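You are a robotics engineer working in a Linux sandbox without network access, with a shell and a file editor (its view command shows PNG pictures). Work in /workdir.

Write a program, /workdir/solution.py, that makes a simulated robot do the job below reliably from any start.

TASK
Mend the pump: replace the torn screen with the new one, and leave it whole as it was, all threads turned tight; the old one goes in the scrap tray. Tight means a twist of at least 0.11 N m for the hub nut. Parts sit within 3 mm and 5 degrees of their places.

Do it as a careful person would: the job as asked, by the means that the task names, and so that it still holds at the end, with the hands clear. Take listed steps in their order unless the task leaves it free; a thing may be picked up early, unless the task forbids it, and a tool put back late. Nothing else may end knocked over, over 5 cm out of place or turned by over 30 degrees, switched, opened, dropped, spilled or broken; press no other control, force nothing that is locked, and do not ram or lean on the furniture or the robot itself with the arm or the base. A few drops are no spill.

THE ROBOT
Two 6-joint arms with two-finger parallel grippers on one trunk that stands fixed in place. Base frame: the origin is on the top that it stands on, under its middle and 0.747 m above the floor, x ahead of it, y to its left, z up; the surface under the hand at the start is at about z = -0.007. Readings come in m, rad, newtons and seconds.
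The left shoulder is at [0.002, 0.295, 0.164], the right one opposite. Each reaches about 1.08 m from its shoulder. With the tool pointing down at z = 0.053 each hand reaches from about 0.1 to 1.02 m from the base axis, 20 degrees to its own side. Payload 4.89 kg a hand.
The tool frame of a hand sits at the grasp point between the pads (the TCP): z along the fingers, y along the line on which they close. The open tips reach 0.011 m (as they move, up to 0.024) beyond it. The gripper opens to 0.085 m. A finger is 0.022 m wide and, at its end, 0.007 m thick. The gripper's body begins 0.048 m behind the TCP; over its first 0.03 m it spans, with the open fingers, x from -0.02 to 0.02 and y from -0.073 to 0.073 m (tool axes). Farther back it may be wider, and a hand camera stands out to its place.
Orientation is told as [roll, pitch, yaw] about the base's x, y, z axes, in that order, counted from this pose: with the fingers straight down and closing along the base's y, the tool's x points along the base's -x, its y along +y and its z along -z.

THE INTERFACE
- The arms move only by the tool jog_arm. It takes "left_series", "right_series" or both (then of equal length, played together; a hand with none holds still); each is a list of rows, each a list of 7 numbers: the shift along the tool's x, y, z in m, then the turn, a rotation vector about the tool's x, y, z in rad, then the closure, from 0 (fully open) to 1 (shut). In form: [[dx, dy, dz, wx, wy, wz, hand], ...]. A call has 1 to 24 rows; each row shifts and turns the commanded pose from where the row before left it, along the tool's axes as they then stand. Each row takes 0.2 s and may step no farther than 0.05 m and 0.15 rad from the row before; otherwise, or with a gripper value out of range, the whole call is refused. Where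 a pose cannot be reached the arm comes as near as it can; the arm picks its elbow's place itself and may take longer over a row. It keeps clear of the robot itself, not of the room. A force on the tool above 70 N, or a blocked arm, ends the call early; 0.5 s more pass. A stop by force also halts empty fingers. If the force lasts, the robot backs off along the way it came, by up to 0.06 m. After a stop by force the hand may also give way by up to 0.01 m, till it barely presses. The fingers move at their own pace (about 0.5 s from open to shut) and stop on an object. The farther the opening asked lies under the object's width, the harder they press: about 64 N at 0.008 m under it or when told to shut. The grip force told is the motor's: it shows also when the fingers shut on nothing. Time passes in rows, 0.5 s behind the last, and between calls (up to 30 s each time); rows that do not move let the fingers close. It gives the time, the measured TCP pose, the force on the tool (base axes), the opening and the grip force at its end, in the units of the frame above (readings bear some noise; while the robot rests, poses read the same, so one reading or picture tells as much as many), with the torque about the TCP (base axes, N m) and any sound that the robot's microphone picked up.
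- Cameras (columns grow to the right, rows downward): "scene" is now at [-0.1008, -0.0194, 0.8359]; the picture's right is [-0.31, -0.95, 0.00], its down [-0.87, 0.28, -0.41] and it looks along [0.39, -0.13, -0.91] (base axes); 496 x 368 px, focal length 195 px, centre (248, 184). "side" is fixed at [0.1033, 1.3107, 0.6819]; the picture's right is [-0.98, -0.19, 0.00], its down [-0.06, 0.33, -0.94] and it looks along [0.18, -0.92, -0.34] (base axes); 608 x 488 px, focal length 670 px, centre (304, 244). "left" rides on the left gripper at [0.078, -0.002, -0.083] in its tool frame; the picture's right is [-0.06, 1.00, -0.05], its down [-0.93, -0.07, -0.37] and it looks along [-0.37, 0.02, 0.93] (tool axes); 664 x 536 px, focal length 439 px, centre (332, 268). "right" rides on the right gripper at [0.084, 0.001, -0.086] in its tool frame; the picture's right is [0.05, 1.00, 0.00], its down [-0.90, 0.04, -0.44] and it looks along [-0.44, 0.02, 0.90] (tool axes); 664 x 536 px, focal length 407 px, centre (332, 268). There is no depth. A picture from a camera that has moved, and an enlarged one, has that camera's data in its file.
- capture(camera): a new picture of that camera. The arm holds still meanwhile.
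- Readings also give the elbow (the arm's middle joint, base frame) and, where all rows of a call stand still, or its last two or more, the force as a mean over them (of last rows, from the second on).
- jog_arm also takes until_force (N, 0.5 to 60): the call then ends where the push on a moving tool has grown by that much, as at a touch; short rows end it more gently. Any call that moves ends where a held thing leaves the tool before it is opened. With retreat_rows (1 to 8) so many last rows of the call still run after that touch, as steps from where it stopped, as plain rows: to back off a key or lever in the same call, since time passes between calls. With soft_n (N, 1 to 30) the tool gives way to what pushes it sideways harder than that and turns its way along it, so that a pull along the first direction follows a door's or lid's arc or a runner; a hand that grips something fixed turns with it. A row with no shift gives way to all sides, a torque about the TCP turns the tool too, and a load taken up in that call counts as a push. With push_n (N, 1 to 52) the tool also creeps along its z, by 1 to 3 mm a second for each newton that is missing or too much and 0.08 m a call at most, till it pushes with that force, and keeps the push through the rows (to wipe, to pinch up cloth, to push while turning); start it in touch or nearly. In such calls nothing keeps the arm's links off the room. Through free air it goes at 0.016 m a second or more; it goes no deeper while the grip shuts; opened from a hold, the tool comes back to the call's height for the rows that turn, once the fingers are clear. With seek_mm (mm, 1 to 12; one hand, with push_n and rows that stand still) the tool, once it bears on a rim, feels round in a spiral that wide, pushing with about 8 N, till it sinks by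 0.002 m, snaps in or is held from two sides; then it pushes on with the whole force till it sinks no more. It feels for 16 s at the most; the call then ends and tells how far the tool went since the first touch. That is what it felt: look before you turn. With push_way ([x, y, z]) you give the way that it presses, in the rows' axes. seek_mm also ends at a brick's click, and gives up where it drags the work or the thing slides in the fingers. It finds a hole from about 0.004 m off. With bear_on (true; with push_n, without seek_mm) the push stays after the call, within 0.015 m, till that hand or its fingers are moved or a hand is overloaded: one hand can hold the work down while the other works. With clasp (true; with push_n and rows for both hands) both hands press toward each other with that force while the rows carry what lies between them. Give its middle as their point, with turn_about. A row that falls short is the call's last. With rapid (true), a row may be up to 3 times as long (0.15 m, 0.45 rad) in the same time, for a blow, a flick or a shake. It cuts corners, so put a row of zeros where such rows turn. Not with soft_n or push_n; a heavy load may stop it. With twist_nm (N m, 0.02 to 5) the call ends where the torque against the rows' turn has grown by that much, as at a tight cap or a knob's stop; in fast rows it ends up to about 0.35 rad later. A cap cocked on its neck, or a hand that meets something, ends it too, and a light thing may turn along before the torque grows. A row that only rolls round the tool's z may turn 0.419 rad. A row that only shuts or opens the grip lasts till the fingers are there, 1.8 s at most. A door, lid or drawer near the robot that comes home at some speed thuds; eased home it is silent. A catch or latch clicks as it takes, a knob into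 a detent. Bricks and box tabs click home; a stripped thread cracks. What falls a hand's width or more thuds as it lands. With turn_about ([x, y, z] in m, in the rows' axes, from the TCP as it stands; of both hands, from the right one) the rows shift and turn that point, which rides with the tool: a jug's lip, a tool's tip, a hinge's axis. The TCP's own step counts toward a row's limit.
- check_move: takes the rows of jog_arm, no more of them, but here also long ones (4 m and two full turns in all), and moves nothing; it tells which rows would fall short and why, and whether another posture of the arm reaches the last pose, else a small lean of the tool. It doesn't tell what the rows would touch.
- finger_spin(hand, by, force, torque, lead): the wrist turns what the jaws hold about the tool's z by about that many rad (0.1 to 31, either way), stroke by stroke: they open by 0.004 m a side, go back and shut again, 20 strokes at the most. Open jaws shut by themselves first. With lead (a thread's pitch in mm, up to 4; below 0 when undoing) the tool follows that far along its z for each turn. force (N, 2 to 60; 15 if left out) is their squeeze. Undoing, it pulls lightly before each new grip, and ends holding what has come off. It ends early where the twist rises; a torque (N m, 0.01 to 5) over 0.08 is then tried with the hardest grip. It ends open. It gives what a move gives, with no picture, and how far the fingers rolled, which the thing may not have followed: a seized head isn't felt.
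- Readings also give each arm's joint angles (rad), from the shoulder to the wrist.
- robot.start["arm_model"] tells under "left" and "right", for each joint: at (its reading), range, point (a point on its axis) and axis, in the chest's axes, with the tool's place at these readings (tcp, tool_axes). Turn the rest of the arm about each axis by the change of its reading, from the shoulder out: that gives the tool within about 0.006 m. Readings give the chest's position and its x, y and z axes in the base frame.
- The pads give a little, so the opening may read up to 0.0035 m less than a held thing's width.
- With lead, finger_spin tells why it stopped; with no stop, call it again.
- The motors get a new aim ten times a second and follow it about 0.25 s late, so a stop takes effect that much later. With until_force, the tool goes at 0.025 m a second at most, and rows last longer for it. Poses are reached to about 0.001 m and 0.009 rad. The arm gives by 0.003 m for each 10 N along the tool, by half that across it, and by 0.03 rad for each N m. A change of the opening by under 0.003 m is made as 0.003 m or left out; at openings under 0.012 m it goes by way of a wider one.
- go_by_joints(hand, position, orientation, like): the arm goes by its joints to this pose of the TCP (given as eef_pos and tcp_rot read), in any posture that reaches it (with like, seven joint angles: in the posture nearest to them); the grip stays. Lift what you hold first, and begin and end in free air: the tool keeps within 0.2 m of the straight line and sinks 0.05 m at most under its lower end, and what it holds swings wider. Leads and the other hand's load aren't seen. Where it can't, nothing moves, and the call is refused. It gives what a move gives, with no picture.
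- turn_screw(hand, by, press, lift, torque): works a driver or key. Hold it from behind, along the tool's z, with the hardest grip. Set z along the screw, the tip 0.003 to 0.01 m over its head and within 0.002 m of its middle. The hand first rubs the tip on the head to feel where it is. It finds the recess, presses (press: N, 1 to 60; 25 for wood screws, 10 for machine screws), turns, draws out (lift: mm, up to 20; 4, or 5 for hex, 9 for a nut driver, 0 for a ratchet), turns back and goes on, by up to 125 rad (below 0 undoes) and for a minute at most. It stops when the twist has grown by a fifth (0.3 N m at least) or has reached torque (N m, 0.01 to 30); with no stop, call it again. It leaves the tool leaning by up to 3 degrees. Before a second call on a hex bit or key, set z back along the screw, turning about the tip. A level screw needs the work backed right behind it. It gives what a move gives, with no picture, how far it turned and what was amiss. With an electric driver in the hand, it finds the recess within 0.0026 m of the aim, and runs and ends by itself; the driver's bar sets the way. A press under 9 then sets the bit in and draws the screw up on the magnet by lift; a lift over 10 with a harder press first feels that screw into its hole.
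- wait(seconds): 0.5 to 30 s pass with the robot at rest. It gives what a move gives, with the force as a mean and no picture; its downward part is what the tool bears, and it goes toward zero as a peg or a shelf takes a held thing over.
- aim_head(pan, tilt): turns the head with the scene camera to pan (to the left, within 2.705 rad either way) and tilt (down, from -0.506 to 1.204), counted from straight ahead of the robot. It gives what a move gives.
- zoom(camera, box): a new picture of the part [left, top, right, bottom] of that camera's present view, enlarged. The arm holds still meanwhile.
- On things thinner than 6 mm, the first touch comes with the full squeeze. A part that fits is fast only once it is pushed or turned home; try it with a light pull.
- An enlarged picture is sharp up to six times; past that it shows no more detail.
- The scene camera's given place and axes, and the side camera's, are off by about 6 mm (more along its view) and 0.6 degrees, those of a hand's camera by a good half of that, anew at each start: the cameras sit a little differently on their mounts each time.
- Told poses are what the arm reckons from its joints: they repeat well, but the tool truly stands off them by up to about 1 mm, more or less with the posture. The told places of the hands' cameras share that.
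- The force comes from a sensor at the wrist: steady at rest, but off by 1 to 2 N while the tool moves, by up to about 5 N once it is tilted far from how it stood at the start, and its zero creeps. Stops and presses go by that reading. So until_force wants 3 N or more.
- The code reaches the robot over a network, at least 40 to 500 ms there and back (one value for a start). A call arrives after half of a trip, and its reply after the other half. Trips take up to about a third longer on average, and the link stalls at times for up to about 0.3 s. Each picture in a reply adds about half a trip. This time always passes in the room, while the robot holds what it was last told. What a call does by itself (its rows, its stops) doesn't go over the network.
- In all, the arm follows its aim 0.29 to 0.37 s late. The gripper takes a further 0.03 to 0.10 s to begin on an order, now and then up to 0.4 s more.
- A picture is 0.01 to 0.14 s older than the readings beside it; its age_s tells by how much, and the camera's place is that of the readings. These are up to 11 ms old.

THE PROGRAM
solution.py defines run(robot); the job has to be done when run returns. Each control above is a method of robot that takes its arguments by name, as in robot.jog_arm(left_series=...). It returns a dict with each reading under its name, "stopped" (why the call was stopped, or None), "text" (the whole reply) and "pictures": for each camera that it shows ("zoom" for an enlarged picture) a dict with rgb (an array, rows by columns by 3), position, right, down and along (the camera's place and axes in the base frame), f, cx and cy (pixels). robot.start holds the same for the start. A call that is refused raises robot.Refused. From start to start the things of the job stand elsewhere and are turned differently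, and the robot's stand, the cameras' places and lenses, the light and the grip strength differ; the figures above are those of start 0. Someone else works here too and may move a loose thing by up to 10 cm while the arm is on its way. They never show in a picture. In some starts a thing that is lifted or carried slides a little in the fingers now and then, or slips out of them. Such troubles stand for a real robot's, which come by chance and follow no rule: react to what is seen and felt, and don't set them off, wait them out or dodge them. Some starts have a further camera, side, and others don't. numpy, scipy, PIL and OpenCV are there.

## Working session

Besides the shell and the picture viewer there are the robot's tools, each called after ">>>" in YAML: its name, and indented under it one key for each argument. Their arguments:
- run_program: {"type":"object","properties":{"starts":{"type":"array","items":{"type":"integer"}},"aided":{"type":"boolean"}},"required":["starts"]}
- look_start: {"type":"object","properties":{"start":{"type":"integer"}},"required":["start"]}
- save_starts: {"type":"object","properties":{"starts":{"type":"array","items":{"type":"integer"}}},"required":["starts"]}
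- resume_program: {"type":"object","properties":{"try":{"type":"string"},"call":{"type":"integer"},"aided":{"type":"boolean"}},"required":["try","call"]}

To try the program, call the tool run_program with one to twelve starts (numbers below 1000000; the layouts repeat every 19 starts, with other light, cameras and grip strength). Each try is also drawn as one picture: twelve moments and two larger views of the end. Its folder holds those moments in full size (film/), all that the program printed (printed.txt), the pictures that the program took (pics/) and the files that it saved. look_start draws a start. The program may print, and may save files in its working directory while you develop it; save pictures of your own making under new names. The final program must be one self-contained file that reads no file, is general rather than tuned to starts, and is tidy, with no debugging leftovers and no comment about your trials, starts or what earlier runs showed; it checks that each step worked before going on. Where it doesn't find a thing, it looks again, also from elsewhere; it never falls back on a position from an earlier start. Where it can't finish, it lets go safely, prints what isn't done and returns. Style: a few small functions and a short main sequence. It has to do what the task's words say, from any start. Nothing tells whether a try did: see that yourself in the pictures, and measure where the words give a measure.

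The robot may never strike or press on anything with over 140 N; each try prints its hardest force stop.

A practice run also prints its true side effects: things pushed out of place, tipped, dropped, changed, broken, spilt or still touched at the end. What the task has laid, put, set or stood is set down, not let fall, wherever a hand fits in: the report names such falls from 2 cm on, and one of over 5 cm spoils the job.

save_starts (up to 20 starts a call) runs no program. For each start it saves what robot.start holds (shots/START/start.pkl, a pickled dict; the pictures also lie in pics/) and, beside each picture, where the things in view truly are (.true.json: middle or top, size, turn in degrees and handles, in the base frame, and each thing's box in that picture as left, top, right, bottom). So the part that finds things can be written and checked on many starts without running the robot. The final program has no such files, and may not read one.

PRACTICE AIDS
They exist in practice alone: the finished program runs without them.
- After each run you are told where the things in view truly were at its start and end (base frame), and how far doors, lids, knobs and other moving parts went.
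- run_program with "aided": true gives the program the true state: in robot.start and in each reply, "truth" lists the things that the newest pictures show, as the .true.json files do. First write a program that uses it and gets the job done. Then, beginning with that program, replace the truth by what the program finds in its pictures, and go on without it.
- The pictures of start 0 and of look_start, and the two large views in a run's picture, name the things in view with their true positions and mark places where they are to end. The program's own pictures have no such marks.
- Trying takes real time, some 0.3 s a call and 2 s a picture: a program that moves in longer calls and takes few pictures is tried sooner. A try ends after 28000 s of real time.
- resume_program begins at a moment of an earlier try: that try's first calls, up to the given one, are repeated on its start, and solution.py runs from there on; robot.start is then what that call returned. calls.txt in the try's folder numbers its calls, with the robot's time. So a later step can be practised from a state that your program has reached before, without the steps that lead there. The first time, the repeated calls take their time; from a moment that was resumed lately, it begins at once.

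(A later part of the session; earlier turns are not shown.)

```bash
cd /workdir && wc -l dev/main.py && sed -n 1,330p dev/main.py
```

```text
964 dev/main.py
"""Mend the pump: strip it, scrap the torn screen, fit the new one and build the pump up again.

Places on the bench are complex numbers x + iy. The hands are steered by their fingertips.
"""
from contextlib import suppress
from dataclasses import dataclass

import cv2
import numpy as np
from scipy import ndimage, signal
from scipy.spatial.transform import Rotation

TIP = 0.0238        # reach of the nearly shut fingertips beyond the TCP
WRIST = 0.27        # from the fingertips back to the wrist
AHEAD = 0.53        # on its way the wrist swings no farther ahead, as there may be a wall
LEAN = 0.55         # a hand that leans this much lets the spindle pass beside its palm
RIGHTING = 1.05     # leaning this much tips a part that lay on its side back onto its foot
TRAVEL = 0.31       # fingertip height for crossing the bench
PUMP_TOP = 0.165    # nominal height of the whole pump
SPINDLE_TOP = 0.154
TRAY_SIDE, TRAY_FLOOR = 0.185, 0.004
PITCH = 0.0012      # of the nut's thread
STROKE = 1.5 * np.pi
TIGHT = 0.2         # N m, with a margin over the 0.11 asked for
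CELL = 0.01
GRID = np.arange(-0.1, 0.9, CELL)[:, None] + 1j * np.arange(-0.9, 0.9, CELL)


class Trouble(Exception):
    """A step did not work."""


@dataclass(eq=False)
class Part:
    name: str
    colour: str
    folds: int          # rotational symmetry where the part's turn matters, else 0
    seat: float         # height of its foot in the built pump
    width: float        # of the hub that is gripped
    grip: float         # fingertip height over its foot
    reach: float        # its greatest radius
    circles: np.ndarray  # radius and height of its round edges; the colour lies inside the first
    xy: complex = 0
    z: float = 0
    turn: float = 0     # a yaw at which the hand grips it squarely
    home: float = 0     # its turn in the pump as found
    laid: bool = False  # it was laid down with the hand at that yaw
    toppled: complex = 0  # the way that its top points if it lies on its side
    hand: object = None

    def __post_init__(self):
        self.radius, self.height = self.circles[0]
        self.lean = LEAN if self.radius > 0.05 else 0
        self.least_score = 0.45 if self.colour in ('white', 'any') else 0.3

    def squared(self, yaw, turn):
        """Of the yaws that look alike to this turn, the one nearest to the given yaw."""
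        return yaw + wrap(turn - yaw, 2 * np.pi / self.folds) if self.folds else yaw


def pump_parts(scale):
    """The parts at the given multiple of their nominal size."""
    screen = (0.058, 0.031, 0.007, 0.0635), [(0.0635, 0.005), (0.016, 0.017), (0.0073, 0.017)]
    table = [
        ('cap', 'yellow', 0, (0.145, 0.0206, 0.002, 0.011),
         [(0.0104, 0.013), (0.0104, 0), (0.006, 0.02)]),
        ('nut', 'red', 8, (0.1275, 0.0297, 0.0035, 0.016),
         [(0.0153, 0.0145), (0.0153, 0), (0.004, 0.0145)]),
        ('spray arm', 'white', 2, (0.108, 0.043, 0.003, 0.128),
         [(0.0216, 0.019), (0.0216, 0), (0.0072, 0.019)]),
        ('ring', 'brass', 0, (0.0947, 0.029, 0.0025, 0.015),
         [(0.015, 0.0132), (0.015, 0), (0.0073, 0.0132)]),
        ('guard', 'blue', 8, (0.0755, 0.034, 0.008, 0.0655),
         [(0.0649, 0.006), (0.0176, 0.019), (0.0594, 0.006)]),
        ('torn screen', 'any', 0, *screen),
        ('new screen', 'white', 0, *screen),
        ('housing', 'any', 0, (0, 0.03, 0, 0.0703), [(0.0703, 0.07), (0.0647, 0.07)])]
    return {name: Part(name, colour, folds, *np.multiply(sizes, scale), np.multiply(circles, scale))
            for name, colour, folds, sizes, circles in table}


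def wrap(angle, period=2 * np.pi):
    return (angle + period / 2) % period - period / 2


# ---------------------------------------------------------------- pictures

def project(pic, xy, z):
    """Columns and rows at which a picture shows these places."""
    rays = np.stack([xy.real, xy.imag, np.full(xy.shape, z)], -1) - pic['position']
    depth = np.maximum(rays @ pic['along'], 1e-3) / pic['f']
    return ((pic['cx'] + rays @ pic['right'] / depth).astype('f4'),
            (pic['cy'] + rays @ pic['down'] / depth).astype('f4'))


def sight_lines(pic, columns, rows):
    """Directions in which these pixels look."""
    rays = np.stack([columns - pic['cx'], rows - pic['cy'], 0 * rows + pic['f']], -1)
    return rays @ [pic['right'], pic['down'], pic['along']]


def from_above(pic, xy, z):
    """The picture redrawn on a level grid of places."""
    return cv2.remap(pic['rgb'], *project(pic, xy, z), cv2.INTER_LINEAR)


def square(cells):
    ticks = np.arange(-cells, cells + 1)
    return ticks[:, None] + 1j * ticks


def coloured(rgb, colour):
    hue, sat, val = cv2.split(cv2.cvtColor(cv2.blur(rgb, (3, 3)), cv2.COLOR_RGB2HSV))
    yellow = (hue >= 10) & (hue <= 40) & (sat > 95)
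    return {'yellow': yellow,
            'brass': yellow | (val > 215) & (sat <= 95),
            'red': ((hue <= 13) | (hue >= 165)) & (sat > 70),
            'orange': ((hue <= 15) | (hue >= 170)) & (sat > 110),
            'blue': (hue >= 85) & (hue <= 125) & (sat > 45),
            'white': (sat < 110) & (val > 90),
            'any': val > 0}[colour] & (val > 30)


def outlines(mask):
    return cv2.findContours(mask.astype('u1'), cv2.RETR_EXTERNAL, cv2.CHAIN_APPROX_SIMPLE)[0]


def circle_votes(view, radius):
    """For each cell away from the border, the share of a circle round it that lies on an edge."""
    blur = max(1.0, 0.012 * radius)
    tone = cv2.GaussianBlur(np.log(view.astype('f4') + 30), (0, 0), blur)
    along, across = np.gradient(tone, axis=(0, 1))
    edges = ((along + 1j * across) ** 2).sum(-1)
    edges /= abs(edges) + (0.05 / blur) ** 2
    round_ = square(int(radius) + 5)
    weight = np.exp(-((abs(round_) - radius) / blur) ** 2)
    kernel = weight * np.exp(-2j * np.angle(round_)) / weight.sum()
    return signal.fftconvolve(edges, kernel, 'valid').real


def match(pic, part, near, z, span):
    """Score (0 to 1) and place of what looks most like the part standing at height z."""
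    cell = (pic['position'][2] - z) / pic['f']
    cells = int(span / cell)
    radii = part.circles[:, 0] / cell
    views = [from_above(pic, near + cell * square(cells + int(radius) + 5), z + height)
             for radius, height in zip(radii, part.circles[:, 1])]
    votes = np.mean([circle_votes(*pair) for pair in zip(views, radii)], 0)
    band = abs(abs(square(int(radii[0]) + 5)) - radii[0] + 0.003 / cell) < 0.7
    share = signal.fftconvolve(coloured(views[0], part.colour), band / band.sum(), 'valid')
    votes *= np.clip(2 * share, 0, 1)
    places = near + cell * square(cells)
    weight = np.maximum(votes - 0.85 * votes.max(), 0) + 1e-12
    weight[abs(places - places.flat[votes.argmax()]) > 5 * cell] = 0
    return votes.max(), np.average(places, weights=weight)


def silhouettes(pic, part):
    """For each patch of a small part's colour: misfit, place, and the way of its top if it lies on its side."""
    ways = np.exp(2j * np.pi * np.arange(48) / 48)
    radii, heights = part.circles.T[..., None]
    along = (heights - heights.max() / 2 + 1j * radii * ways.real).ravel() * ways[:, None]
    chroma = np.ptp(cv2.blur(pic['rgb'], (3, 3)), axis=-1)
    for outline in outlines(coloured(pic['rgb'], part.colour) & (chroma > 0.3 * ndimage.maximum_filter(chroma, 7))):
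        if cv2.contourArea(outline) > 60:
            rays = sight_lines(pic, *outline[:, 0].T)
            slant = (rays[:, 0] + 1j * rays[:, 1]) / -rays[:, 2]
            seen = complex(*pic['position'][:2]) + slant * (pic['position'][2] - part.z - part.radius)
            shapes = np.vstack([(radii * ways + slant.mean() * (heights - part.radius)).ravel(),
                                along + slant.mean() * (radii * ways.imag).ravel()])
            gaps = (seen[:, None] / ways).real.max(0) - (shapes[..., None] / ways).real.max(1)
            places = 2 * (gaps * ways).mean(1)
            gaps -= (places[:, None] / ways).real
            misfits = gaps.std(1) + 0.3 * abs(gaps.mean(1))
            best = misfits.argmin()
            yield misfits[best], places[best], np.r_[0, ways][best]


def blade_turn(pic, arm):
    """Direction of the spray arm: the turn at which its tapered outline is brightest inside."""
    turns = np.linspace(0, np.pi, 720, endpoint=False)
    side = arm.reach * np.linspace(0.25 + 0.12j, 0.9 + 0.08j, 40)
    tones = []
    for edge in (side - 0.0025j, side + 0.0025j):
        outline = np.r_[edge, -edge, edge.conj(), -edge.conj()] * np.exp(1j * turns[:, None])
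        tones.append(from_above(pic, arm.xy + outline, arm.z + 0.75 * arm.height).min(-1).astype(int))
    contrast = np.clip(tones[0] - tones[1], -60, 60).mean(1)
    return np.angle(np.maximum(contrast - 0.7 * contrast.max(), 0) @ np.exp(2j * turns)) / 2


def grip_turn(pic, part):
    """A hand yaw that lies along the spray arm, or square to the flats of an eight-sided hub."""
    if part.folds == 2:
        return blade_turn(pic, part)
    outer = min(1.3 * part.reach, 0.05)
    round_ = square(100) * outer / 100
    view = from_above(pic, part.xy + round_, part.z + 0.75 * part.height)
    shape = coloured(view, part.colour) & (abs(round_) < outer) & (abs(round_) > outer / 2)
    return (np.angle(np.exp(8j * np.angle(round_[shape])).sum()) + np.pi) / 8


def match_tray(pic, z):
    """Error in size and place of what looks most like the scrap tray."""
    places = 0.3 + 0.002 * square(350)
    found = [(1.0, 0j)]
    for outline in outlines(coloured(from_above(pic, places, z + 0.02), 'orange')):
        (column, row), sides, _ = cv2.minAreaRect(outline)
        sides = 0.002 * np.array([*sides, cv2.contourArea(cv2.convexHull(outline)) ** 0.5])
        found.append((abs(sides - TRAY_SIDE).max(), places[0, 0] + 0.002 * (row + 1j * column)))
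    return min(found, key=lambda tray: tray[0])


def bare_bench(pic):
    """Cells of GRID that a picture shows as empty bench: the wide, smooth area of dull grey."""
    rows, columns = np.indices(pic['rgb'].shape[:2])
    rays = sight_lines(pic, columns, rows) @ pic['tool']
    past_fingers = rays[..., 0] > -0.6 * rays[..., 2]
    pixels = project(pic, GRID, 0)
    seen = cv2.remap(past_fingers.astype('u1'), *pixels, cv2.INTER_NEAREST) > 0
    middle = seen & (abs(GRID.real - 0.3) < 0.15) & (abs(GRID.imag) < 0.45)
    tone = np.log(cv2.GaussianBlur(pic['rgb'], (0, 0), 2).astype('f4') + 20)
    tones = cv2.remap(tone, *pixels, cv2.INTER_NEAREST)[middle]
    tone -= np.median(tones[tones[:, 0] <= np.percentile(tones[:, 0], 75)], 0)
    smooth = np.hypot(*np.gradient(tone, axis=(0, 1))).max(-1) < 0.03
    grey = (np.ptp(tone, axis=-1) < 0.2) & (abs(tone.mean(-1) - 0.1) < 0.8)
    areas, _ = ndimage.label(ndimage.minimum_filter(smooth & grey, 9) & past_fingers)
    areas = cv2.remap(areas.astype('f4'), *pixels, cv2.INTER_NEAREST).astype(int)
    sizes = np.bincount(areas[middle], minlength=areas.max() + 1)
    return (areas > 0) & (sizes[areas] > 100)


# ---------------------------------------------------------------- one arm

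def tool_axes(pose):
    return Rotation.from_euler('xyz', pose[3:]).as_matrix() @ np.diag([-1.0, 1, -1])


def tip_to_tcp(pose):
    lean, yaw = pose[4:]
    rise = 0.0115 * np.sin(lean)
    return np.array([rise * np.cos(yaw), rise * np.sin(yaw), TIP * np.cos(lean) + rise])


def tip_to_wrist(lean, yaw):
    return WRIST * np.sin(lean) * np.exp(1j * yaw)


class Hand:
    """An arm with its camera. A pose is the lowest fingertip's x, y, z, then roll, lean and yaw."""

    def __init__(self, robot, side):
        self.robot, self.side = robot, side
        self.reply = self.unloaded = robot.start
        self.base = complex(*robot.start['arm_model'][side]['point'][0][:2])
        self.sign = np.sign(self.base.imag)
        self.closure, self.heard, self.resting, self.load = 0.0, '', False, None
        self.camera_error, self.blocked = np.zeros(3), []
        self.aim = self.goal = self.pose()

    def read(self, name):
        return np.array(self.reply[f'{self.side}_{name}'])

    def borne(self, name):
        """The upright part of the force or torque, counted from the last reading in free air."""
        return self.read(name)[2] - self.unloaded[f'{self.side}_{name}'][2]

    def pose(self):
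        pose = np.r_[self.read('eef_pos'), self.read('tcp_rot')]
        heading = -self.sign * self.read('joint angles')[0]
        pose[5] = heading + wrap(pose[5] - heading)
        pose[:3] -= tip_to_tcp(pose)
        return pose

    def heading(self, wrist):
        """Direction of the arm's plane with the wrist over this place."""
        reach = np.maximum(abs(wrist - self.base), 0.134)
        return np.angle(wrist - self.base) + self.sign * np.arcsin(0.133 / reach)

    def balk(self, why):
        """Note that the hand cannot get to its goal, and end the step."""
        self.blocked.append(self.goal)
        raise Trouble(why)

    def shunned(self, xy, yaw):
        """A high cost for poses like those that the hand has failed to get to."""
        return sum(1e4 * (abs(xy - complex(*pose[:2])) < 0.04) * (abs(yaw - pose[5]) < 0.3) for pose in self.blocked)

    def jog(self, rows, **limits):
        """Play rows of shifts and turns. True if one of the given limits ended them."""
        for first in range(0, len(rows), 24):
            series = [[*map(float, row), self.closure] for row in rows[first:first + 24]]
            self.reply = self.robot.jog_arm(**{f'{self.side}_series': series}, **limits)
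            text, stop = self.reply['text'], self.reply['stopped']
            self.heard += ''.join(line for line in text.splitlines() if line.startswith('heard'))
            if stop and 'held thing' in stop:
                self.aim = self.pose()
                raise Trouble('it slipped out of the fingers')
            if stop and limits:
                return True
            if stop or 'out of reach' in text:
                self.aim = self.pose()
                self.balk(stop or f'the {self.side} hand cannot reach its goal')
        return False

    def path(self, goal, count):
        """Poses from here to a goal, on an arc round the arm's base."""
        poses = np.linspace(self.aim, goal, count + 1)
        start, end = poses[[0, -1], :2] @ [1, 1j] - self.base
        xy = self.base + np.exp(np.linspace(np.log(start), np.log(end), count + 1))
        ahead = (xy + tip_to_wrist(*poses.T[4:])).real
        xy -= np.maximum(ahead - max(ahead[0], ahead[-1], AHEAD), 0)
        return np.c_[xy.real, xy.imag, poses[:, 2:]]

    def rows_to(self, goal, step, turn):
        """Rows that lead to a pose, none of them longer than the given step and turn."""
        change = goal - self.aim
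        length = 100 * np.linalg.norm(np.diff(self.path(goal, 100)[:, :3], axis=0), axis=1).max()
        if change[:5].any() or goal[4]:
            turn = min(turn, 0.14)
        count = int(max(length / step, np.linalg.norm(change[3:]) / turn)) + 1
        frames = [(pose[:3] + tip_to_tcp(pose), tool_axes(pose)) for pose in self.path(goal, count)]
        return [np.r_[axes.T @ (there - here), Rotation.from_matrix(axes.T @ next_axes).as_rotvec()].round(9)
                for (here, axes), (there, next_axes) in zip(frames, frames[1:])]

    def go(self, xy=None, z=None, yaw=None, lean=None, step=0.044, turn=0.41, **limits):
        """Move to a pose; what is left out stays. True if one of the given limits ended the move."""
        wanted = ([None, None] if xy is None else [xy.real, xy.imag]) + [z, 0, lean, yaw]
        goal = np.array([old if new is None else new for old, new in zip(self.aim, wanted)])
        self.goal, self.resting = goal, False
        stopped = self.jog(self.rows_to(goal, step, turn), **limits)
```

```bash
cd /workdir && sed -n 330,660p dev/main.py
```

```text
        stopped = self.jog(self.rows_to(goal, step, turn), **limits)
        self.aim = np.where(goal != self.aim, self.pose(), goal) if stopped else goal
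        return stopped

    def feel(self, z, force=6):
        """Move gently up or down to z. True if something was in the way."""
        return self.go(z=z, step=0.005, until_force=force)

    def settle(self, xy, z, yaw, lean):
        """Go to a nearby pose in free air, and take up what the arm is short of it."""
        self.go(xy, z, yaw, lean)
        error = self.pose() - self.aim
        if abs(error[:3]).max() > 0.0006 or abs(error[3:]).max() > 0.009:
            self.aim = self.pose()
            self.go(xy, z, yaw, lean)

    def travel(self, xy, z, yaw, lean, wary=False):
        """Go to a pose; if it is not close by, then over all that stands on the bench, and clear of the other arm."""
        here = complex(*self.aim[:2])
        if abs(xy - here) > 0.03 or abs(self.aim[4:] - [lean, yaw]).max() > 0.45:
            if self.aim[2] < TRAVEL:
                self.go(z=TRAVEL)
            halfway = (here + xy) / 2 - self.base
            if abs(xy - here) > 0.15 and abs(halfway) > 0.5:
                self.go(self.base + 0.46 * halfway / abs(halfway), TRAVEL, yaw, lean)
            self.go(xy, max(z, TRAVEL), yaw, lean)
        if wary and self.aim[2] > z + 0.1 and self.go(xy, z, yaw, lean, step=0.005, until_force=10):
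            self.balk(f'something is in the way of the {self.side} hand')
        if z < TRAVEL or abs(z - self.aim[2]) + abs(lean - self.aim[4]) > 0:
            self.settle(xy, z, yaw, lean)

    def grip(self, opening):
        """Open or shut the jaws, and tell the width that they came to."""
        closure = float(np.clip(1 - opening / 0.085, 0, 1))
        if closure != self.closure:
            self.closure = closure
            self.jog([np.zeros(6)])
        return self.read('width')

    def overlook(self):
        """Rise and tip the hand about its wrist for a picture of all that lies round the fingertips."""
        x, y, _, _, lean, yaw = self.aim
        self.travel(complex(x, y) + tip_to_wrist(lean, yaw) / 2, TRAVEL + 0.04, yaw, lean / 2)
        self.grip(0.085)
        return self.look()

    def twist(self, end, pace):
        """Turn clockwise up to a yaw; once the twist rises, push and inch on. True when it stays tight."""
        while self.aim[5] > end:
            felt = self.go(yaw=max(self.aim[5] - 23 * pace, end), turn=pace, twist_nm=0.07)
            if felt or self.borne('torque') > 0.06:
                self.go(z=self.pose()[2] - 0.003)
                for _ in range(70):
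                    self.go(yaw=self.aim[5] - 0.008)
                    if self.borne('torque') > TIGHT:
                        return True
        return False

    def ease(self):
        """Squeeze a held thing no harder than carrying it needs."""
        if self.read('grasp_force') > 60:
            self.grip(self.read('width') - 0.008 * 55 / self.read('grasp_force'))

    def holds(self, part):
        return self.load is part and self.read('width') > 0.085 * (1 - self.closure) + 0.002

    def look(self):
        pic = dict(self.robot.capture(camera=self.side)['pictures'][self.side])
        pic['tool'] = tool_axes(self.pose())
        pic['position'] = pic['position'] + pic['tool'] @ self.camera_error
        return pic


# ---------------------------------------------------------------- the bench

class Bench:
    """What is known of the work place, and the steps of the job."""

    def __init__(self, robot):
        self.hands = [Hand(robot, 'left'), Hand(robot, 'right')]
        self.z, self.scale, self.pump, self.tray = 0.0, 1.0, None, None
        self.parts, self.stack, self.pictures, self.free = {}, [], [], None

    def resting_place(self, hand):
        """Where an idle hand waits; its shoulder then stays turned away from a pump that stands close."""
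        close = self.pump is not None and abs(self.pump - hand.base) < 0.3
        return 0.44 + 1j * hand.sign * (0.17 if close else 0.27)

    def rest(self, hand):
        if not hand.resting:
            hand.travel(self.resting_place(hand), 0.5, 0, 0.1)
            hand.resting = True

    def other(self, hand):
        return self.hands[self.hands[0] is hand]

    def survey(self, shift=0.0):
        """Take pictures of the whole bench from above."""
        self.pictures = []
        for hand in sorted(self.hands, key=lambda hand: hand.aim[2]):
            self.rest(hand)
        for hand in self.hands:
            for x, y, lean in ((0.44, 0.27, 0.1), (0.4, 0.28, 0.5), (0.38, 0.08, 0.5), (0.33, 0.1, 0)):
                hand.go(x + shift + 1j * hand.sign * y, 0.5, 0, lean)
                self.pictures.append(hand.look())
            self.rest(hand)
        return self.pictures

    def best_match(self, pictures, part, near, z, span):
        return max((match(pic, part, near, z, span) for pic in pictures), key=lambda found: found[0])

    def find_work(self):
        """Find the pump by its guard, the tray and the empty parts of the bench."""
        for shift in (0, -0.07, -0.12):
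            self.survey(shift)
            score = 0
            for scale in np.arange(0.9, 1.22, 0.035):
                guard = pump_parts(scale)['guard']
                found = self.best_match(self.pictures, guard, 0.35, guard.seat, 0.3)
                if found[0] > score:
                    (score, pump), self.scale = found, scale
            error, self.tray = min((match_tray(pic, 0) for pic in self.pictures), key=lambda tray: tray[0])
            if score > 0.2 and error < 0.03:
                self.pump = pump
                self.hands.sort(key=lambda hand: abs(pump - hand.base))
                self.free = np.any([bare_bench(pic) for pic in self.pictures], 0)
                return
        raise Trouble('the pump or the tray is not to be seen')

    def calibrate(self, hand):
        """Find the pump's axis and the error in the camera's told place from three views of the cap."""
        self.rest(self.other(hand))
        cap, bearing = pump_parts(self.scale)['cap'], np.angle(self.pump - hand.base)
        over = self.z + PUMP_TOP * self.scale + 0.04
        hand.grip(0.07)
        hand.travel(self.pump, over, bearing - 1.4, 0)
        rows, seen = [], []
        for swing, aside in ((-1.4, 0.01j), (0, -0.05j), (1.4, 0.01j)):
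            hand.go(self.pump - hand.sign * aside * np.exp(1j * (bearing + swing)), over, bearing + swing)
            pic = hand.look()
            score, xy = match(pic, cap, self.pump, self.z + cap.seat, 0.04)
            if score < 0.2:
                raise Trouble('the cap is not to be seen')
            ray = [xy.real, xy.imag, self.z + cap.seat + 0.01] - pic['position']
            rows.append(np.c_[np.eye(2), -np.c_[np.eye(2), -ray[:2] / ray[2]] @ pic['tool']])
            seen += [xy.real, xy.imag]
        solution = np.linalg.lstsq(np.vstack(rows), seen, rcond=None)[0]
        self.pump = complex(*solution[:2])
        hand.camera_error += solution[2:]

    def touch(self, hand, xy, z, yaw, opening=0):
        """Feel for the height of a surface that lies at about z."""
        hand.travel(xy, z + 0.03, yaw, 0)
        hand.grip(opening)
        if not hand.go(z=z - 0.03, step=0.003, until_force=4):
            raise Trouble('nothing was felt where a surface should be')
        height = hand.aim[2]
        hand.go(z=height + 0.03, step=0.015)
        return height

    def take_stock(self):
        """Note where the parts are, by the present measures."""
        near = self.hands[0]
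        self.parts = pump_parts(self.scale)
        new, arm = self.parts['new screen'], self.parts['spray arm']
        self.stack = [part for part in reversed(self.parts.values()) if part is not new]
        for part in self.stack:
            part.xy, part.z, part.hand = self.pump, self.z + part.seat, near
        new.z = self.z
        if not self.search(new, self.pictures) and not self.search(new, self.survey(-0.07)):
            raise Trouble('the new screen is not to be seen')
        self.free |= abs(GRID - new.xy) < new.reach + 0.015
        for part, place in ((new, new.xy), (self.parts['torn screen'], self.tray)):
            part.hand = max(self.hands, key=lambda hand: hand.sign * (place - self.pump).imag)
        near.travel(self.pump, self.above(arm) + 0.025, self.open_side(), LEAN)
        arm.home = arm.turn = grip_turn(near.look(), arm)

    def measure(self):
        """Feel how high the bench and the pump are, and true both cameras."""
        near, far = self.hands
        self.calibrate(near)
        top = self.touch(near, self.pump, PUMP_TOP * self.scale, near.aim[5])
        self.take_stock()
        _, xy, yaw = self.spare_place(near, self.parts['cap'], 0)
        self.z = self.touch(near, xy, 0, yaw)
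        self.scale = (top - self.z) / PUMP_TOP
        self.calibrate(far)
        self.calibrate(near)
        self.take_stock()

    def open_side(self):
        """The direction from the pump in which a leaning hand is clear of both arms."""
        return -1.13 * self.hands[0].sign

    def search(self, part, pictures, near=0.3, span=0.65):
        """Note where pictures show a part, and if it has toppled. False if they do not show it."""
        score, xy = self.best_match(pictures, part, near, part.z, span)
        fits = [(0.0012, xy, 0)] if score > 0.3 else []
        if part not in self.stack:
            if part.reach < 0.03:
                fits += [fit for pic in pictures for fit in silhouettes(pic, part)
                         if abs(GRID[self.free] - fit[1]).min() < 0.02]
            others = np.array([other.xy for other in self.parts.values() if other is not part])
            fits = [fit for fit in fits if fit[0] <= 0.0012 and abs(others - fit[1]).min() > 0.015
                    and abs(fit[1] - self.pump) > self.parts['housing'].radius + 0.01]
        if fits:
            _, part.xy, part.toppled = min(fits, key=lambda fit: fit[0])
            part.laid = False
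        return bool(fits)

    # ------------------------------------------------------------ room to work in

    def crowding(self, blocked, discs):
        """How much the given discs (place, radius) lack of a safe gap to the blocked cells."""
        gaps = (ndimage.distance_transform_edt(~blocked) - ndimage.distance_transform_edt(blocked) + blocked) * CELL
        total = 0
        for xy, radius in discs:
            cell = (xy - GRID[0, 0]) / CELL
            gap = ndimage.map_coordinates(gaps, [cell.real, cell.imag], order=1) - radius
            total = total + np.exp(-gap / 0.015)
        return total

    def arm_crowding(self, hand, xy, yaw, lean):
        """How near the hand and the wrist come to tall things and to the limits of their reach."""
        tall = ndimage.binary_opening(~self.free, np.ones((3, 3)))
        low = [(self.tray, 0.15), (self.parts['new screen'].xy, 0.1)]
        for place, radius in low + [(each.base, 0.16) for each in self.hands]:
            tall &= abs(GRID - place) > radius
        idle = self.resting_place(self.other(hand))
        tall |= (abs(GRID) < 0.11) | (abs(GRID - self.pump) < 0.12)
        tall |= hand.sign * (GRID - idle).imag < 0.1
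        way = np.exp(1j * yaw)
        wrist, camera = xy + tip_to_wrist(lean, yaw), xy + 0.135 * np.sin(lean - 0.63) * way
        ahead = np.exp(1j * hand.heading(wrist))
        discs = [(xy + 0.04j * way, 0.025), (xy - 0.04j * way, 0.025), (camera, 0.03), (wrist, 0.05),
                 (wrist - 0.1 * ahead, 0.05), (wrist + (0.133j * hand.sign - 0.1) * ahead, 0.05)]
        reach, past_shoulder = abs(wrist - hand.base), ((xy - hand.base) / ahead).real
        return (self.crowding(tall, discs) + np.exp((0.305 - reach) / 0.003) + np.exp((reach - 0.7) / 0.05)
                + np.exp((0.16 - past_shoulder) / 0.015) + np.exp((abs(yaw - hand.heading(wrist)) - 2.4) / 0.1)
                + 0.1 * abs(yaw - np.angle(xy - hand.base)) + hand.shunned(xy, yaw))

    def spare_place(self, hand, part, lean):
        """Crowding, place and hand yaw of the roomiest empty spot for laying a part on the bench."""
        taken = ~self.free | (abs(GRID - hand.base) < 0.15) | (abs(GRID - self.tray) < 0.1)
        for other in self.parts.values():
            if other is not part:
                along = (GRID - other.xy) * np.exp(-1j * other.turn)
                taken |= (abs(along) < other.reach + 0.005) & (abs(along.imag) < other.radius + 0.005)
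        xy = GRID[~taken & (GRID.real > 0.1)][:, None] + np.zeros(9)
        yaw = np.angle(xy - hand.base) + np.linspace(-1.4, 1.4, 9)
        way = np.exp(1j * yaw)
        body = [(xy + share * (part.reach - part.radius) * way, part.radius) for share in np.linspace(-1, 1, 7)]
        jaws = [(xy + back * way, part.width / 2 + 0.025) for back in ([0, 0.07, 0.14] if lean == RIGHTING else [0])]
        cost = (self.crowding(taken, body) / 3 + self.crowding(taken, jaws)
                + self.arm_crowding(hand, xy, yaw, lean) + 0.3 * abs(xy - self.pump))
        arm = self.parts['spray arm']
        ends = self.pump + np.array([1, -1]) * arm.reach * np.exp(1j * arm.home)
        if part.seat > arm.seat and abs(ends - hand.base).min() < 0.235:
            cost += 100 * (hand.sign * hand.heading(xy) > 0)    # the shoulder would brush the spray arm
        return cost.min(), xy.flat[cost.argmin()], yaw.flat[cost.argmin()]

    def stance(self, hand, part, xy, least_lean=0):
        """The yaw and lean with which to grip a part at a place."""
        lean, on_pump = max(least_lean, part.lean), abs(xy - self.pump) < 0.03
        best = self.open_side() if on_pump and lean else np.angle(xy - hand.base)
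        yaws, leans = np.meshgrid(part.squared(best + np.linspace(-1.8, 1.8, 21), part.turn), [lean, LEAN])
        if on_pump:
            cost = abs(yaws - best) + hand.shunned(xy, yaws)
        else:
            cost = self.arm_crowding(hand, xy, yaws, leans) + part.laid * abs(yaws - part.turn)
        choice = (cost + 5 * leans).argmin()
        return yaws.flat[choice], leans.flat[choice]

    # ------------------------------------------------------------ taking and placing

    def above(self, part):
        """A height at which the fingers are clear of a part, and of the spindle that it sits on."""
        return self.z + PUMP_TOP * self.scale + 0.015 if part in self.stack else part.z + 0.05

    def hover(self, hand, part, rise, least_lean=0):
        """Bring the hand over a part, warily if the part does not lie where the robot put it."""
        hand.travel(part.xy, self.above(part) + rise, *self.stance(hand, part, part.xy, least_lean),
                    wary=not part.laid and part not in self.stack)

    def relocate(self, hand, part):
        """Find a part that has fallen or been moved: first round the hand, then all over the bench."""
        if not (self.search(part, [hand.overlook()], part.xy, 0.17) or self.search(part, self.survey())):
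            raise Trouble(f'the {part.name} is not to be seen')

    def stand_up(self, part):
        """Look straight down on a small part; if it does lie on its side, put it back on its foot."""
        hand = part.hand
        self.hover(hand, part, 0.03, LEAN)
        hand.grip(0.085)
        if not self.search(part, [hand.look()], part.xy, 0.03):
            self.relocate(hand, part)
        if part.toppled:
            ahead = hand.heading(part.xy)
            yaw = ahead + np.clip(wrap(np.angle(-part.toppled) - ahead), -2.9, 2.9)
            hand.travel(part.xy, self.above(part), yaw, 0, wary=True)
            self.close_on(part)
            self.lift(part)
            self.lay_aside(part)

    def sight(self, hand, part):
        """Bring the open hand over a part and measure where it is and how it is turned."""
        self.rest(self.other(hand))
        if part in self.stack:
            part.xy = self.pump
        for _ in range(6):
            if part.toppled:
                self.stand_up(part)
            expected = part.xy
            self.hover(hand, part, part.radius)
            hand.grip(part.width + 0.03)
            pic = hand.look()
            score, found = match(pic, part, expected, part.z, 0.025)
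            if score > part.least_score:
                part.xy = found
            else:
                self.relocate(hand, part)
            if part in self.stack:
                self.pump = part.xy
            if score > part.least_score and abs(found - expected) < 0.006:
                part.turn = part.squared(part.turn, part.folds and grip_turn(pic, part))
                return
        raise Trouble(f'the {part.name} cannot be made out')

    def close_on(self, part):
        hand = part.hand
        hand.grip(part.width + 0.016)
```

```bash
cd /workdir && sed -n 660,1000p dev/main.py
```

```text
        hand.grip(part.width + 0.016)
        hand.unloaded = hand.reply
        if hand.feel(part.z + part.grip) and hand.aim[2] > part.z + part.grip + 0.003:
            hand.balk(f'something is in the way of gripping the {part.name}')
        if abs(hand.grip(0) - part.width) > 0.0035:
            hand.grip(part.width + 0.03)
            raise Trouble(f'the jaws did not shut on the {part.name}')
        hand.load = part

    def grasp(self, part):
        self.sight(part.hand, part)
        self.hover(part.hand, part, 0)
        self.close_on(part)

    def lift(self, part):
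        """Raise a gripped part: slowly until it is off the spindle, and clear of the arm's own shoulder."""
        hand = part.hand
        away, needed = part.xy - hand.base, part.reach + 0.135
        hand.ease()
        if part in self.stack:
            if hand.feel(max(self.z + SPINDLE_TOP * self.scale + part.grip + 0.008, hand.aim[2]), 10):
                hand.feel(part.z + part.grip)
                raise Trouble(f'the {part.name} sticks on the spindle')
            self.stack.remove(part)
        elif abs(away) < needed:
            hand.go(hand.base + needed * away / abs(away), self.above(part), step=0.01)
        hand.go(z=TRAVEL, step=0.025)

    def let_go(self, part):
        part.hand.grip(part.width + 0.016)
        part.hand.load = None
        part.hand.go(z=max(part.hand.aim[2], self.above(part)), step=0.025)

    def set_down(self, part, xy, z, yaw, lean):
        hand = part.hand
        hand.travel(xy, z + part.grip + 0.045, yaw, lean)
        if not hand.feel(z + part.grip - 0.008, 5) or hand.aim[2] > z + part.grip + 0.012:
            hand.balk(f'the {part.name} found no level place to lie')
        part.xy, part.z, part.turn, part.laid = xy, z, yaw, True
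        self.let_go(part)

    def lay_aside(self, part):
        """Set a held part on its foot on an empty spot of the bench."""
        lean = RIGHTING if part.toppled else part.hand.aim[4]
        _, xy, yaw = self.spare_place(part.hand, part, lean)
        self.set_down(part, xy, self.z, yaw, lean)
        part.toppled = 0

    def check_hold(self, part):
        """See that a held part has not slid sideways in the fingers, and tell how far it has sagged."""
        x, y, z = part.hand.pose()[:3]
        pic, sags = part.hand.look(), np.arange(4) * 0.003
        scores, places = np.array([match(pic, part, complex(x, y), z - part.grip - sag, 0.02) for sag in sags]).T
        centred = scores.real * (abs(places - complex(x, y)) < 0.003)
        if scores.real.max() > max(0.25, centred.max() / 0.75):
            raise Trouble('it has slid in the fingers')
        return sags[centred.argmax()]

    def thread_on(self, part, proud):
        """Lower a held part over the spindle until it bears, at most so far proud of its seat."""
        hand, part.turn = part.hand, part.home
        yaw, lean = self.stance(hand, part, self.pump, hand.aim[4])
        hand.travel(self.pump, self.z + SPINDLE_TOP * self.scale + part.grip + 0.02, yaw, lean)
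        sag = self.check_hold(part)
        seated = self.z + part.seat + part.grip
        for _ in range(7):
            level = hand.aim[2]
            hand.feel(seated - 0.006)
            if hand.aim[2] - sag < seated + proud:
                part.xy, part.z = self.pump, max(hand.aim[2] - sag, seated) - part.grip
                self.stack.append(part)
                return
            if hand.aim[2] > level - 0.0015:
                down = tool_axes(hand.aim).T @ [0, 0, -1]
                hand.jog([np.zeros(6)] * 2, push_n=8, seek_mm=6, push_way=down.tolist())
                hand.aim[:3] = hand.pose()[:3]
        raise Trouble(f'the {part.name} does not go down the spindle')

    def find_fallen(self, part):
        """See whether a part that has slipped out has dropped onto the spindle or lies on the bench."""
        part.xy, part.z = complex(*part.hand.aim[:2]), self.z + part.seat
        over_pump = abs(part.xy - self.pump) < 0.05
        if over_pump and match(part.hand.overlook(), part, self.pump, part.z, 0.01)[0] > part.least_score:
            self.stack.append(part)
        else:
            part.z = self.z
            self.relocate(part.hand, part)

    def recover(self, part):
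        """After a failed step: put the part down if it is still held, else find where it fell."""
        hand = part.hand
        if hand.holds(part) and part not in self.stack:
            hand.go(z=TRAVEL, step=0.01)
            self.lay_aside(part)
        elif hand.load is part:
            self.let_go(part)
            if part not in self.stack:
                self.find_fallen(part)

    def withdraw(self, hand):
        """Lower what the hand may still hold until it bears, let go of it and move clear."""
        if hand.load and hand.feel(self.z - 0.005):
            self.let_go(hand.load)
        self.rest(hand)

    def persist(self, step, name):
        """Do a step with a part, trying again if it fails."""
        part = self.parts[name]
        for _ in range(6):
            try:
                self.recover(part)
                return step(part)
            except Trouble as trouble:
                print(f'{name}: {trouble}')
        self.recover(part)
        raise Trouble(f'every try with the {name} failed')

    # ------------------------------------------------------------ steps of the job

    def choose_hand(self, part):
        """Give a part to the hand that has more room to lay it down."""
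        crowding = [self.spare_place(hand, part, part.lean)[0] for hand in self.hands]
        if min(crowding) > 30:
            raise Trouble(f'there is no room on the bench for the {part.name}')
        part.hand = self.hands[int(crowding[0] > crowding[1] + 0.5)]

    def take_off(self, part):
        if part in self.stack:
            self.choose_hand(part)
        self.grasp(part)
        if part.name == 'guard' and part in self.stack:
            part.home = part.turn
        self.lift(part)
        self.lay_aside(part)

    def pull_off(self, cap):
        """Pull the cap off while the other hand holds the pump down."""
        if cap not in self.stack:
            return self.take_off(cap)
        hand, helper = self.hands
        side = self.open_side()
        self.grasp(cap)
        spot = self.pump + 0.063 * self.scale * np.exp(
            1j * (side + wrap(self.parts['spray arm'].turn - side, np.pi / 2)))
        beside, over = spot + 0.1 * np.exp(1j * side), self.z + self.parts['nut'].seat + 0.015
        helper.grip(0)
        helper.travel(beside, over, side, 0.8)
        try:
            helper.go(spot, step=0.02)
            if not helper.feel(self.z + self.parts['guard'].seat, 5):
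                raise Trouble('the pump was not felt under the holding hand')
            pull = 0
            for _ in range(9):
                missing = min(pull + 25, 56) - helper.read('contact_force')[2]
                helper.go(z=helper.aim[2] - 0.00033 * missing, step=0.003)
                hand.go(z=hand.aim[2] + 0.003, step=0.002)
                pull = -hand.borne('contact_force')
                if pull < 3:
                    break
            else:
                hand.go(z=cap.z + cap.grip, step=0.003)
                raise Trouble('the cap does not come off')
        finally:
            helper.go(z=over, step=0.01)
            helper.go(beside)
            self.rest(helper)
        self.lift(cap)
        self.lay_aside(cap)

    def feel_nut(self, nut):
        """Measure how high the nut stands on its thread."""
        self.sight(nut.hand, nut)
        nut.z = self.touch(nut.hand, self.pump, nut.z + nut.height, nut.hand.aim[5], 0.018) - nut.height

    def strokes(self, nut, way):
        """Grip the nut anew again and again, following its thread; yield the yaw at which each stroke ends."""
        hand = nut.hand
        end = hand.heading(self.pump) + way * STROKE / 2
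        for _ in range(20):
            rise = PITCH * self.scale * (end - hand.aim[5]) / (2 * np.pi)
            nut.z = max(nut.z + rise, self.z + nut.seat)
            yield end
            hand.go(z=nut.z + nut.grip)
            hand.grip(nut.width + 0.011)
            hand.go(yaw=nut.squared(end - way * STROKE, hand.aim[5]))
            if abs(hand.grip(0) - nut.width) > 0.0035:
                raise Trouble('the jaws lost the nut')
        raise Trouble('the nut turns without end')

    def unscrew(self, nut):
        """Turn the nut back until a light pull lifts it. At first the hand pushes, so that the pump stays put."""
        if nut not in self.stack:
            return self.take_off(nut)
        self.choose_hand(nut)
        hand = nut.hand
        self.feel_nut(nut)
        self.grasp(nut)
        hand.go(z=hand.aim[2] - 0.004)
        hand.go(yaw=hand.aim[5] + 0.9, turn=0.1)
        hand.go(z=nut.z + nut.grip)
        for end in self.strokes(nut, 1):
            hand.go(yaw=end)
            hand.go(z=hand.pose()[2] + 0.0025)
            if hand.borne('contact_force') > -3 and not hand.feel(hand.aim[2] + 0.01):
                break
        self.lift(nut)
        self.lay_aside(nut)

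    def scrap(self, part):
        hand = part.hand
        self.sight_tray(part)
        self.grasp(part)
        self.lift(part)
        self.set_down(part, self.tray, self.z + TRAY_FLOOR, *self.stance(hand, part, self.tray))
        self.sight(hand, part)
        self.sight_tray(part)
        if abs(part.xy - self.tray) > 0.035:
            raise Trouble(f'the {part.name} is not in the tray')

    def sight_tray(self, part):
        hand = part.hand
        self.rest(self.other(hand))
        hand.travel(self.tray, TRAVEL, *self.stance(hand, part, self.tray))
        error, tray = match_tray(hand.overlook(), self.z)
        if error > 0.015:
            error, tray = min((match_tray(pic, self.z) for pic in self.survey()), key=lambda tray: tray[0])
        if error > 0.03:
            raise Trouble('the tray is not to be seen')
        self.tray = tray

    def fetch(self, part, proud):
        """Measure where the pump stands, then bring a part from the bench onto its spindle."""
        if part not in self.stack:
            self.sight(part.hand, self.stack[-1])
            self.grasp(part)
            self.lift(part)
            self.thread_on(part, proud)
            self.let_go(part)

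    def refit(self, part):
        """Put a part back on the pump, turned as it was found."""
        hand = part.hand
        self.fetch(part, 0.007)
        for _ in range(4 if part.folds else 0):
            self.sight(hand, part)
            error = wrap(part.home - part.turn, 2 * np.pi / part.folds)
            if abs(error) < 0.03:
                return
            self.grasp(part)
            hand.go(yaw=hand.aim[5] + error, turn=0.05)
            self.let_go(part)

    def screw_on(self, nut):
        """Run the nut down its thread under a light push, twist it tight and feel that it is home."""
        hand = nut.hand
        self.fetch(nut, 0.017)
        self.feel_nut(nut)
        self.grasp(nut)
        seat = self.z + nut.seat
        for end in self.strokes(nut, -1):
            hand.go(z=hand.pose()[2] - 0.002)
            if hand.twist(end, 0.3 if nut.z > seat + 0.003 else 0.15):
                break
        self.let_go(nut)
        self.feel_nut(nut)
        if nut.z > seat + 0.002:
            self.unscrew(nut)
            raise Trouble('the nut got tight before it was home')

    def press_on(self, cap):
        """Set the cap on the spindle and press on its top until it snaps home."""
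        hand = cap.hand
        hand.heard = ''
        self.fetch(cap, 0.004)
        top = self.z + PUMP_TOP * self.scale
        height = self.touch(hand, self.pump, top, hand.aim[5])
        for force in (25, 40, 52):
            if 'snap' not in hand.heard:
                hand.go(z=height + 0.001, step=0.01)
                hand.jog([np.zeros(6)] * 10, push_n=force)
                hand.aim[2] = hand.pose()[2]
                hand.go(z=top + 0.03, step=0.01)
        if 'snap' not in hand.heard or self.touch(hand, self.pump, top, hand.aim[5]) > top + 0.002:
            raise Trouble('the cap does not snap home')


def run(robot):
    bench = Bench(robot)
    steps = [(bench.pull_off, 'cap'), (bench.unscrew, 'nut'), (bench.take_off, 'spray arm'),
             (bench.take_off, 'ring'), (bench.take_off, 'guard'), (bench.scrap, 'torn screen'),
             (bench.refit, 'new screen'), (bench.refit, 'guard'), (bench.refit, 'ring'),
             (bench.refit, 'spray arm'), (bench.screw_on, 'nut'), (bench.press_on, 'cap')]
    try:
        bench.find_work()
        bench.measure()
        while steps:
            bench.persist(*steps[0])
            steps.pop(0)
        print('The pump is mended.')
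    except (Trouble, robot.Refused) as trouble:
        undone = ', '.join(f'{step.__name__.replace("_", " ")} the {name}' for step, name in steps)
        print(f'Stopped because {trouble}. Not done: {undone}.')
    for hand in sorted(bench.hands, key=lambda hand: hand.resting):
        with suppress(Trouble, robot.Refused):
            bench.withdraw(hand)
```

```bash
cd /workdir && awk 'length>120{print FILENAME": "FNR": "length}' dev/main.py; grep -n -i "truth\|open(\|pickle\|imwrite\|savez" dev/main.py; python3 -m pyflakes dev/main.py 2>/dev/null; cp dev/main.py solution.py && python3 -c "import solution; print('ok')"; cat dev/s.sh; ls
```

```text
ok
#!/bin/bash
# summary of a run number
for d in $(ls -d runs/$1_start* | sort -t t -k3 -n); do echo "### $d"; grep -E '^[A-Za-z]|!!|thud|crack|STOP|out of reach' $d/printed.txt | grep -vE 'sank and bears|^END' | sed -e 's/, /,/g; s/stopped in row [0-9]* //; s/; the commanded pose is now the measured one//; s/approached as far as the arm can: row [0-9]*//' | cut -c1-${2:-190}; done
dev
m.png
m2.png
m_scene0.png
m_scene1.png
pics
runs
shots
solution.py
start0
tab.py
```

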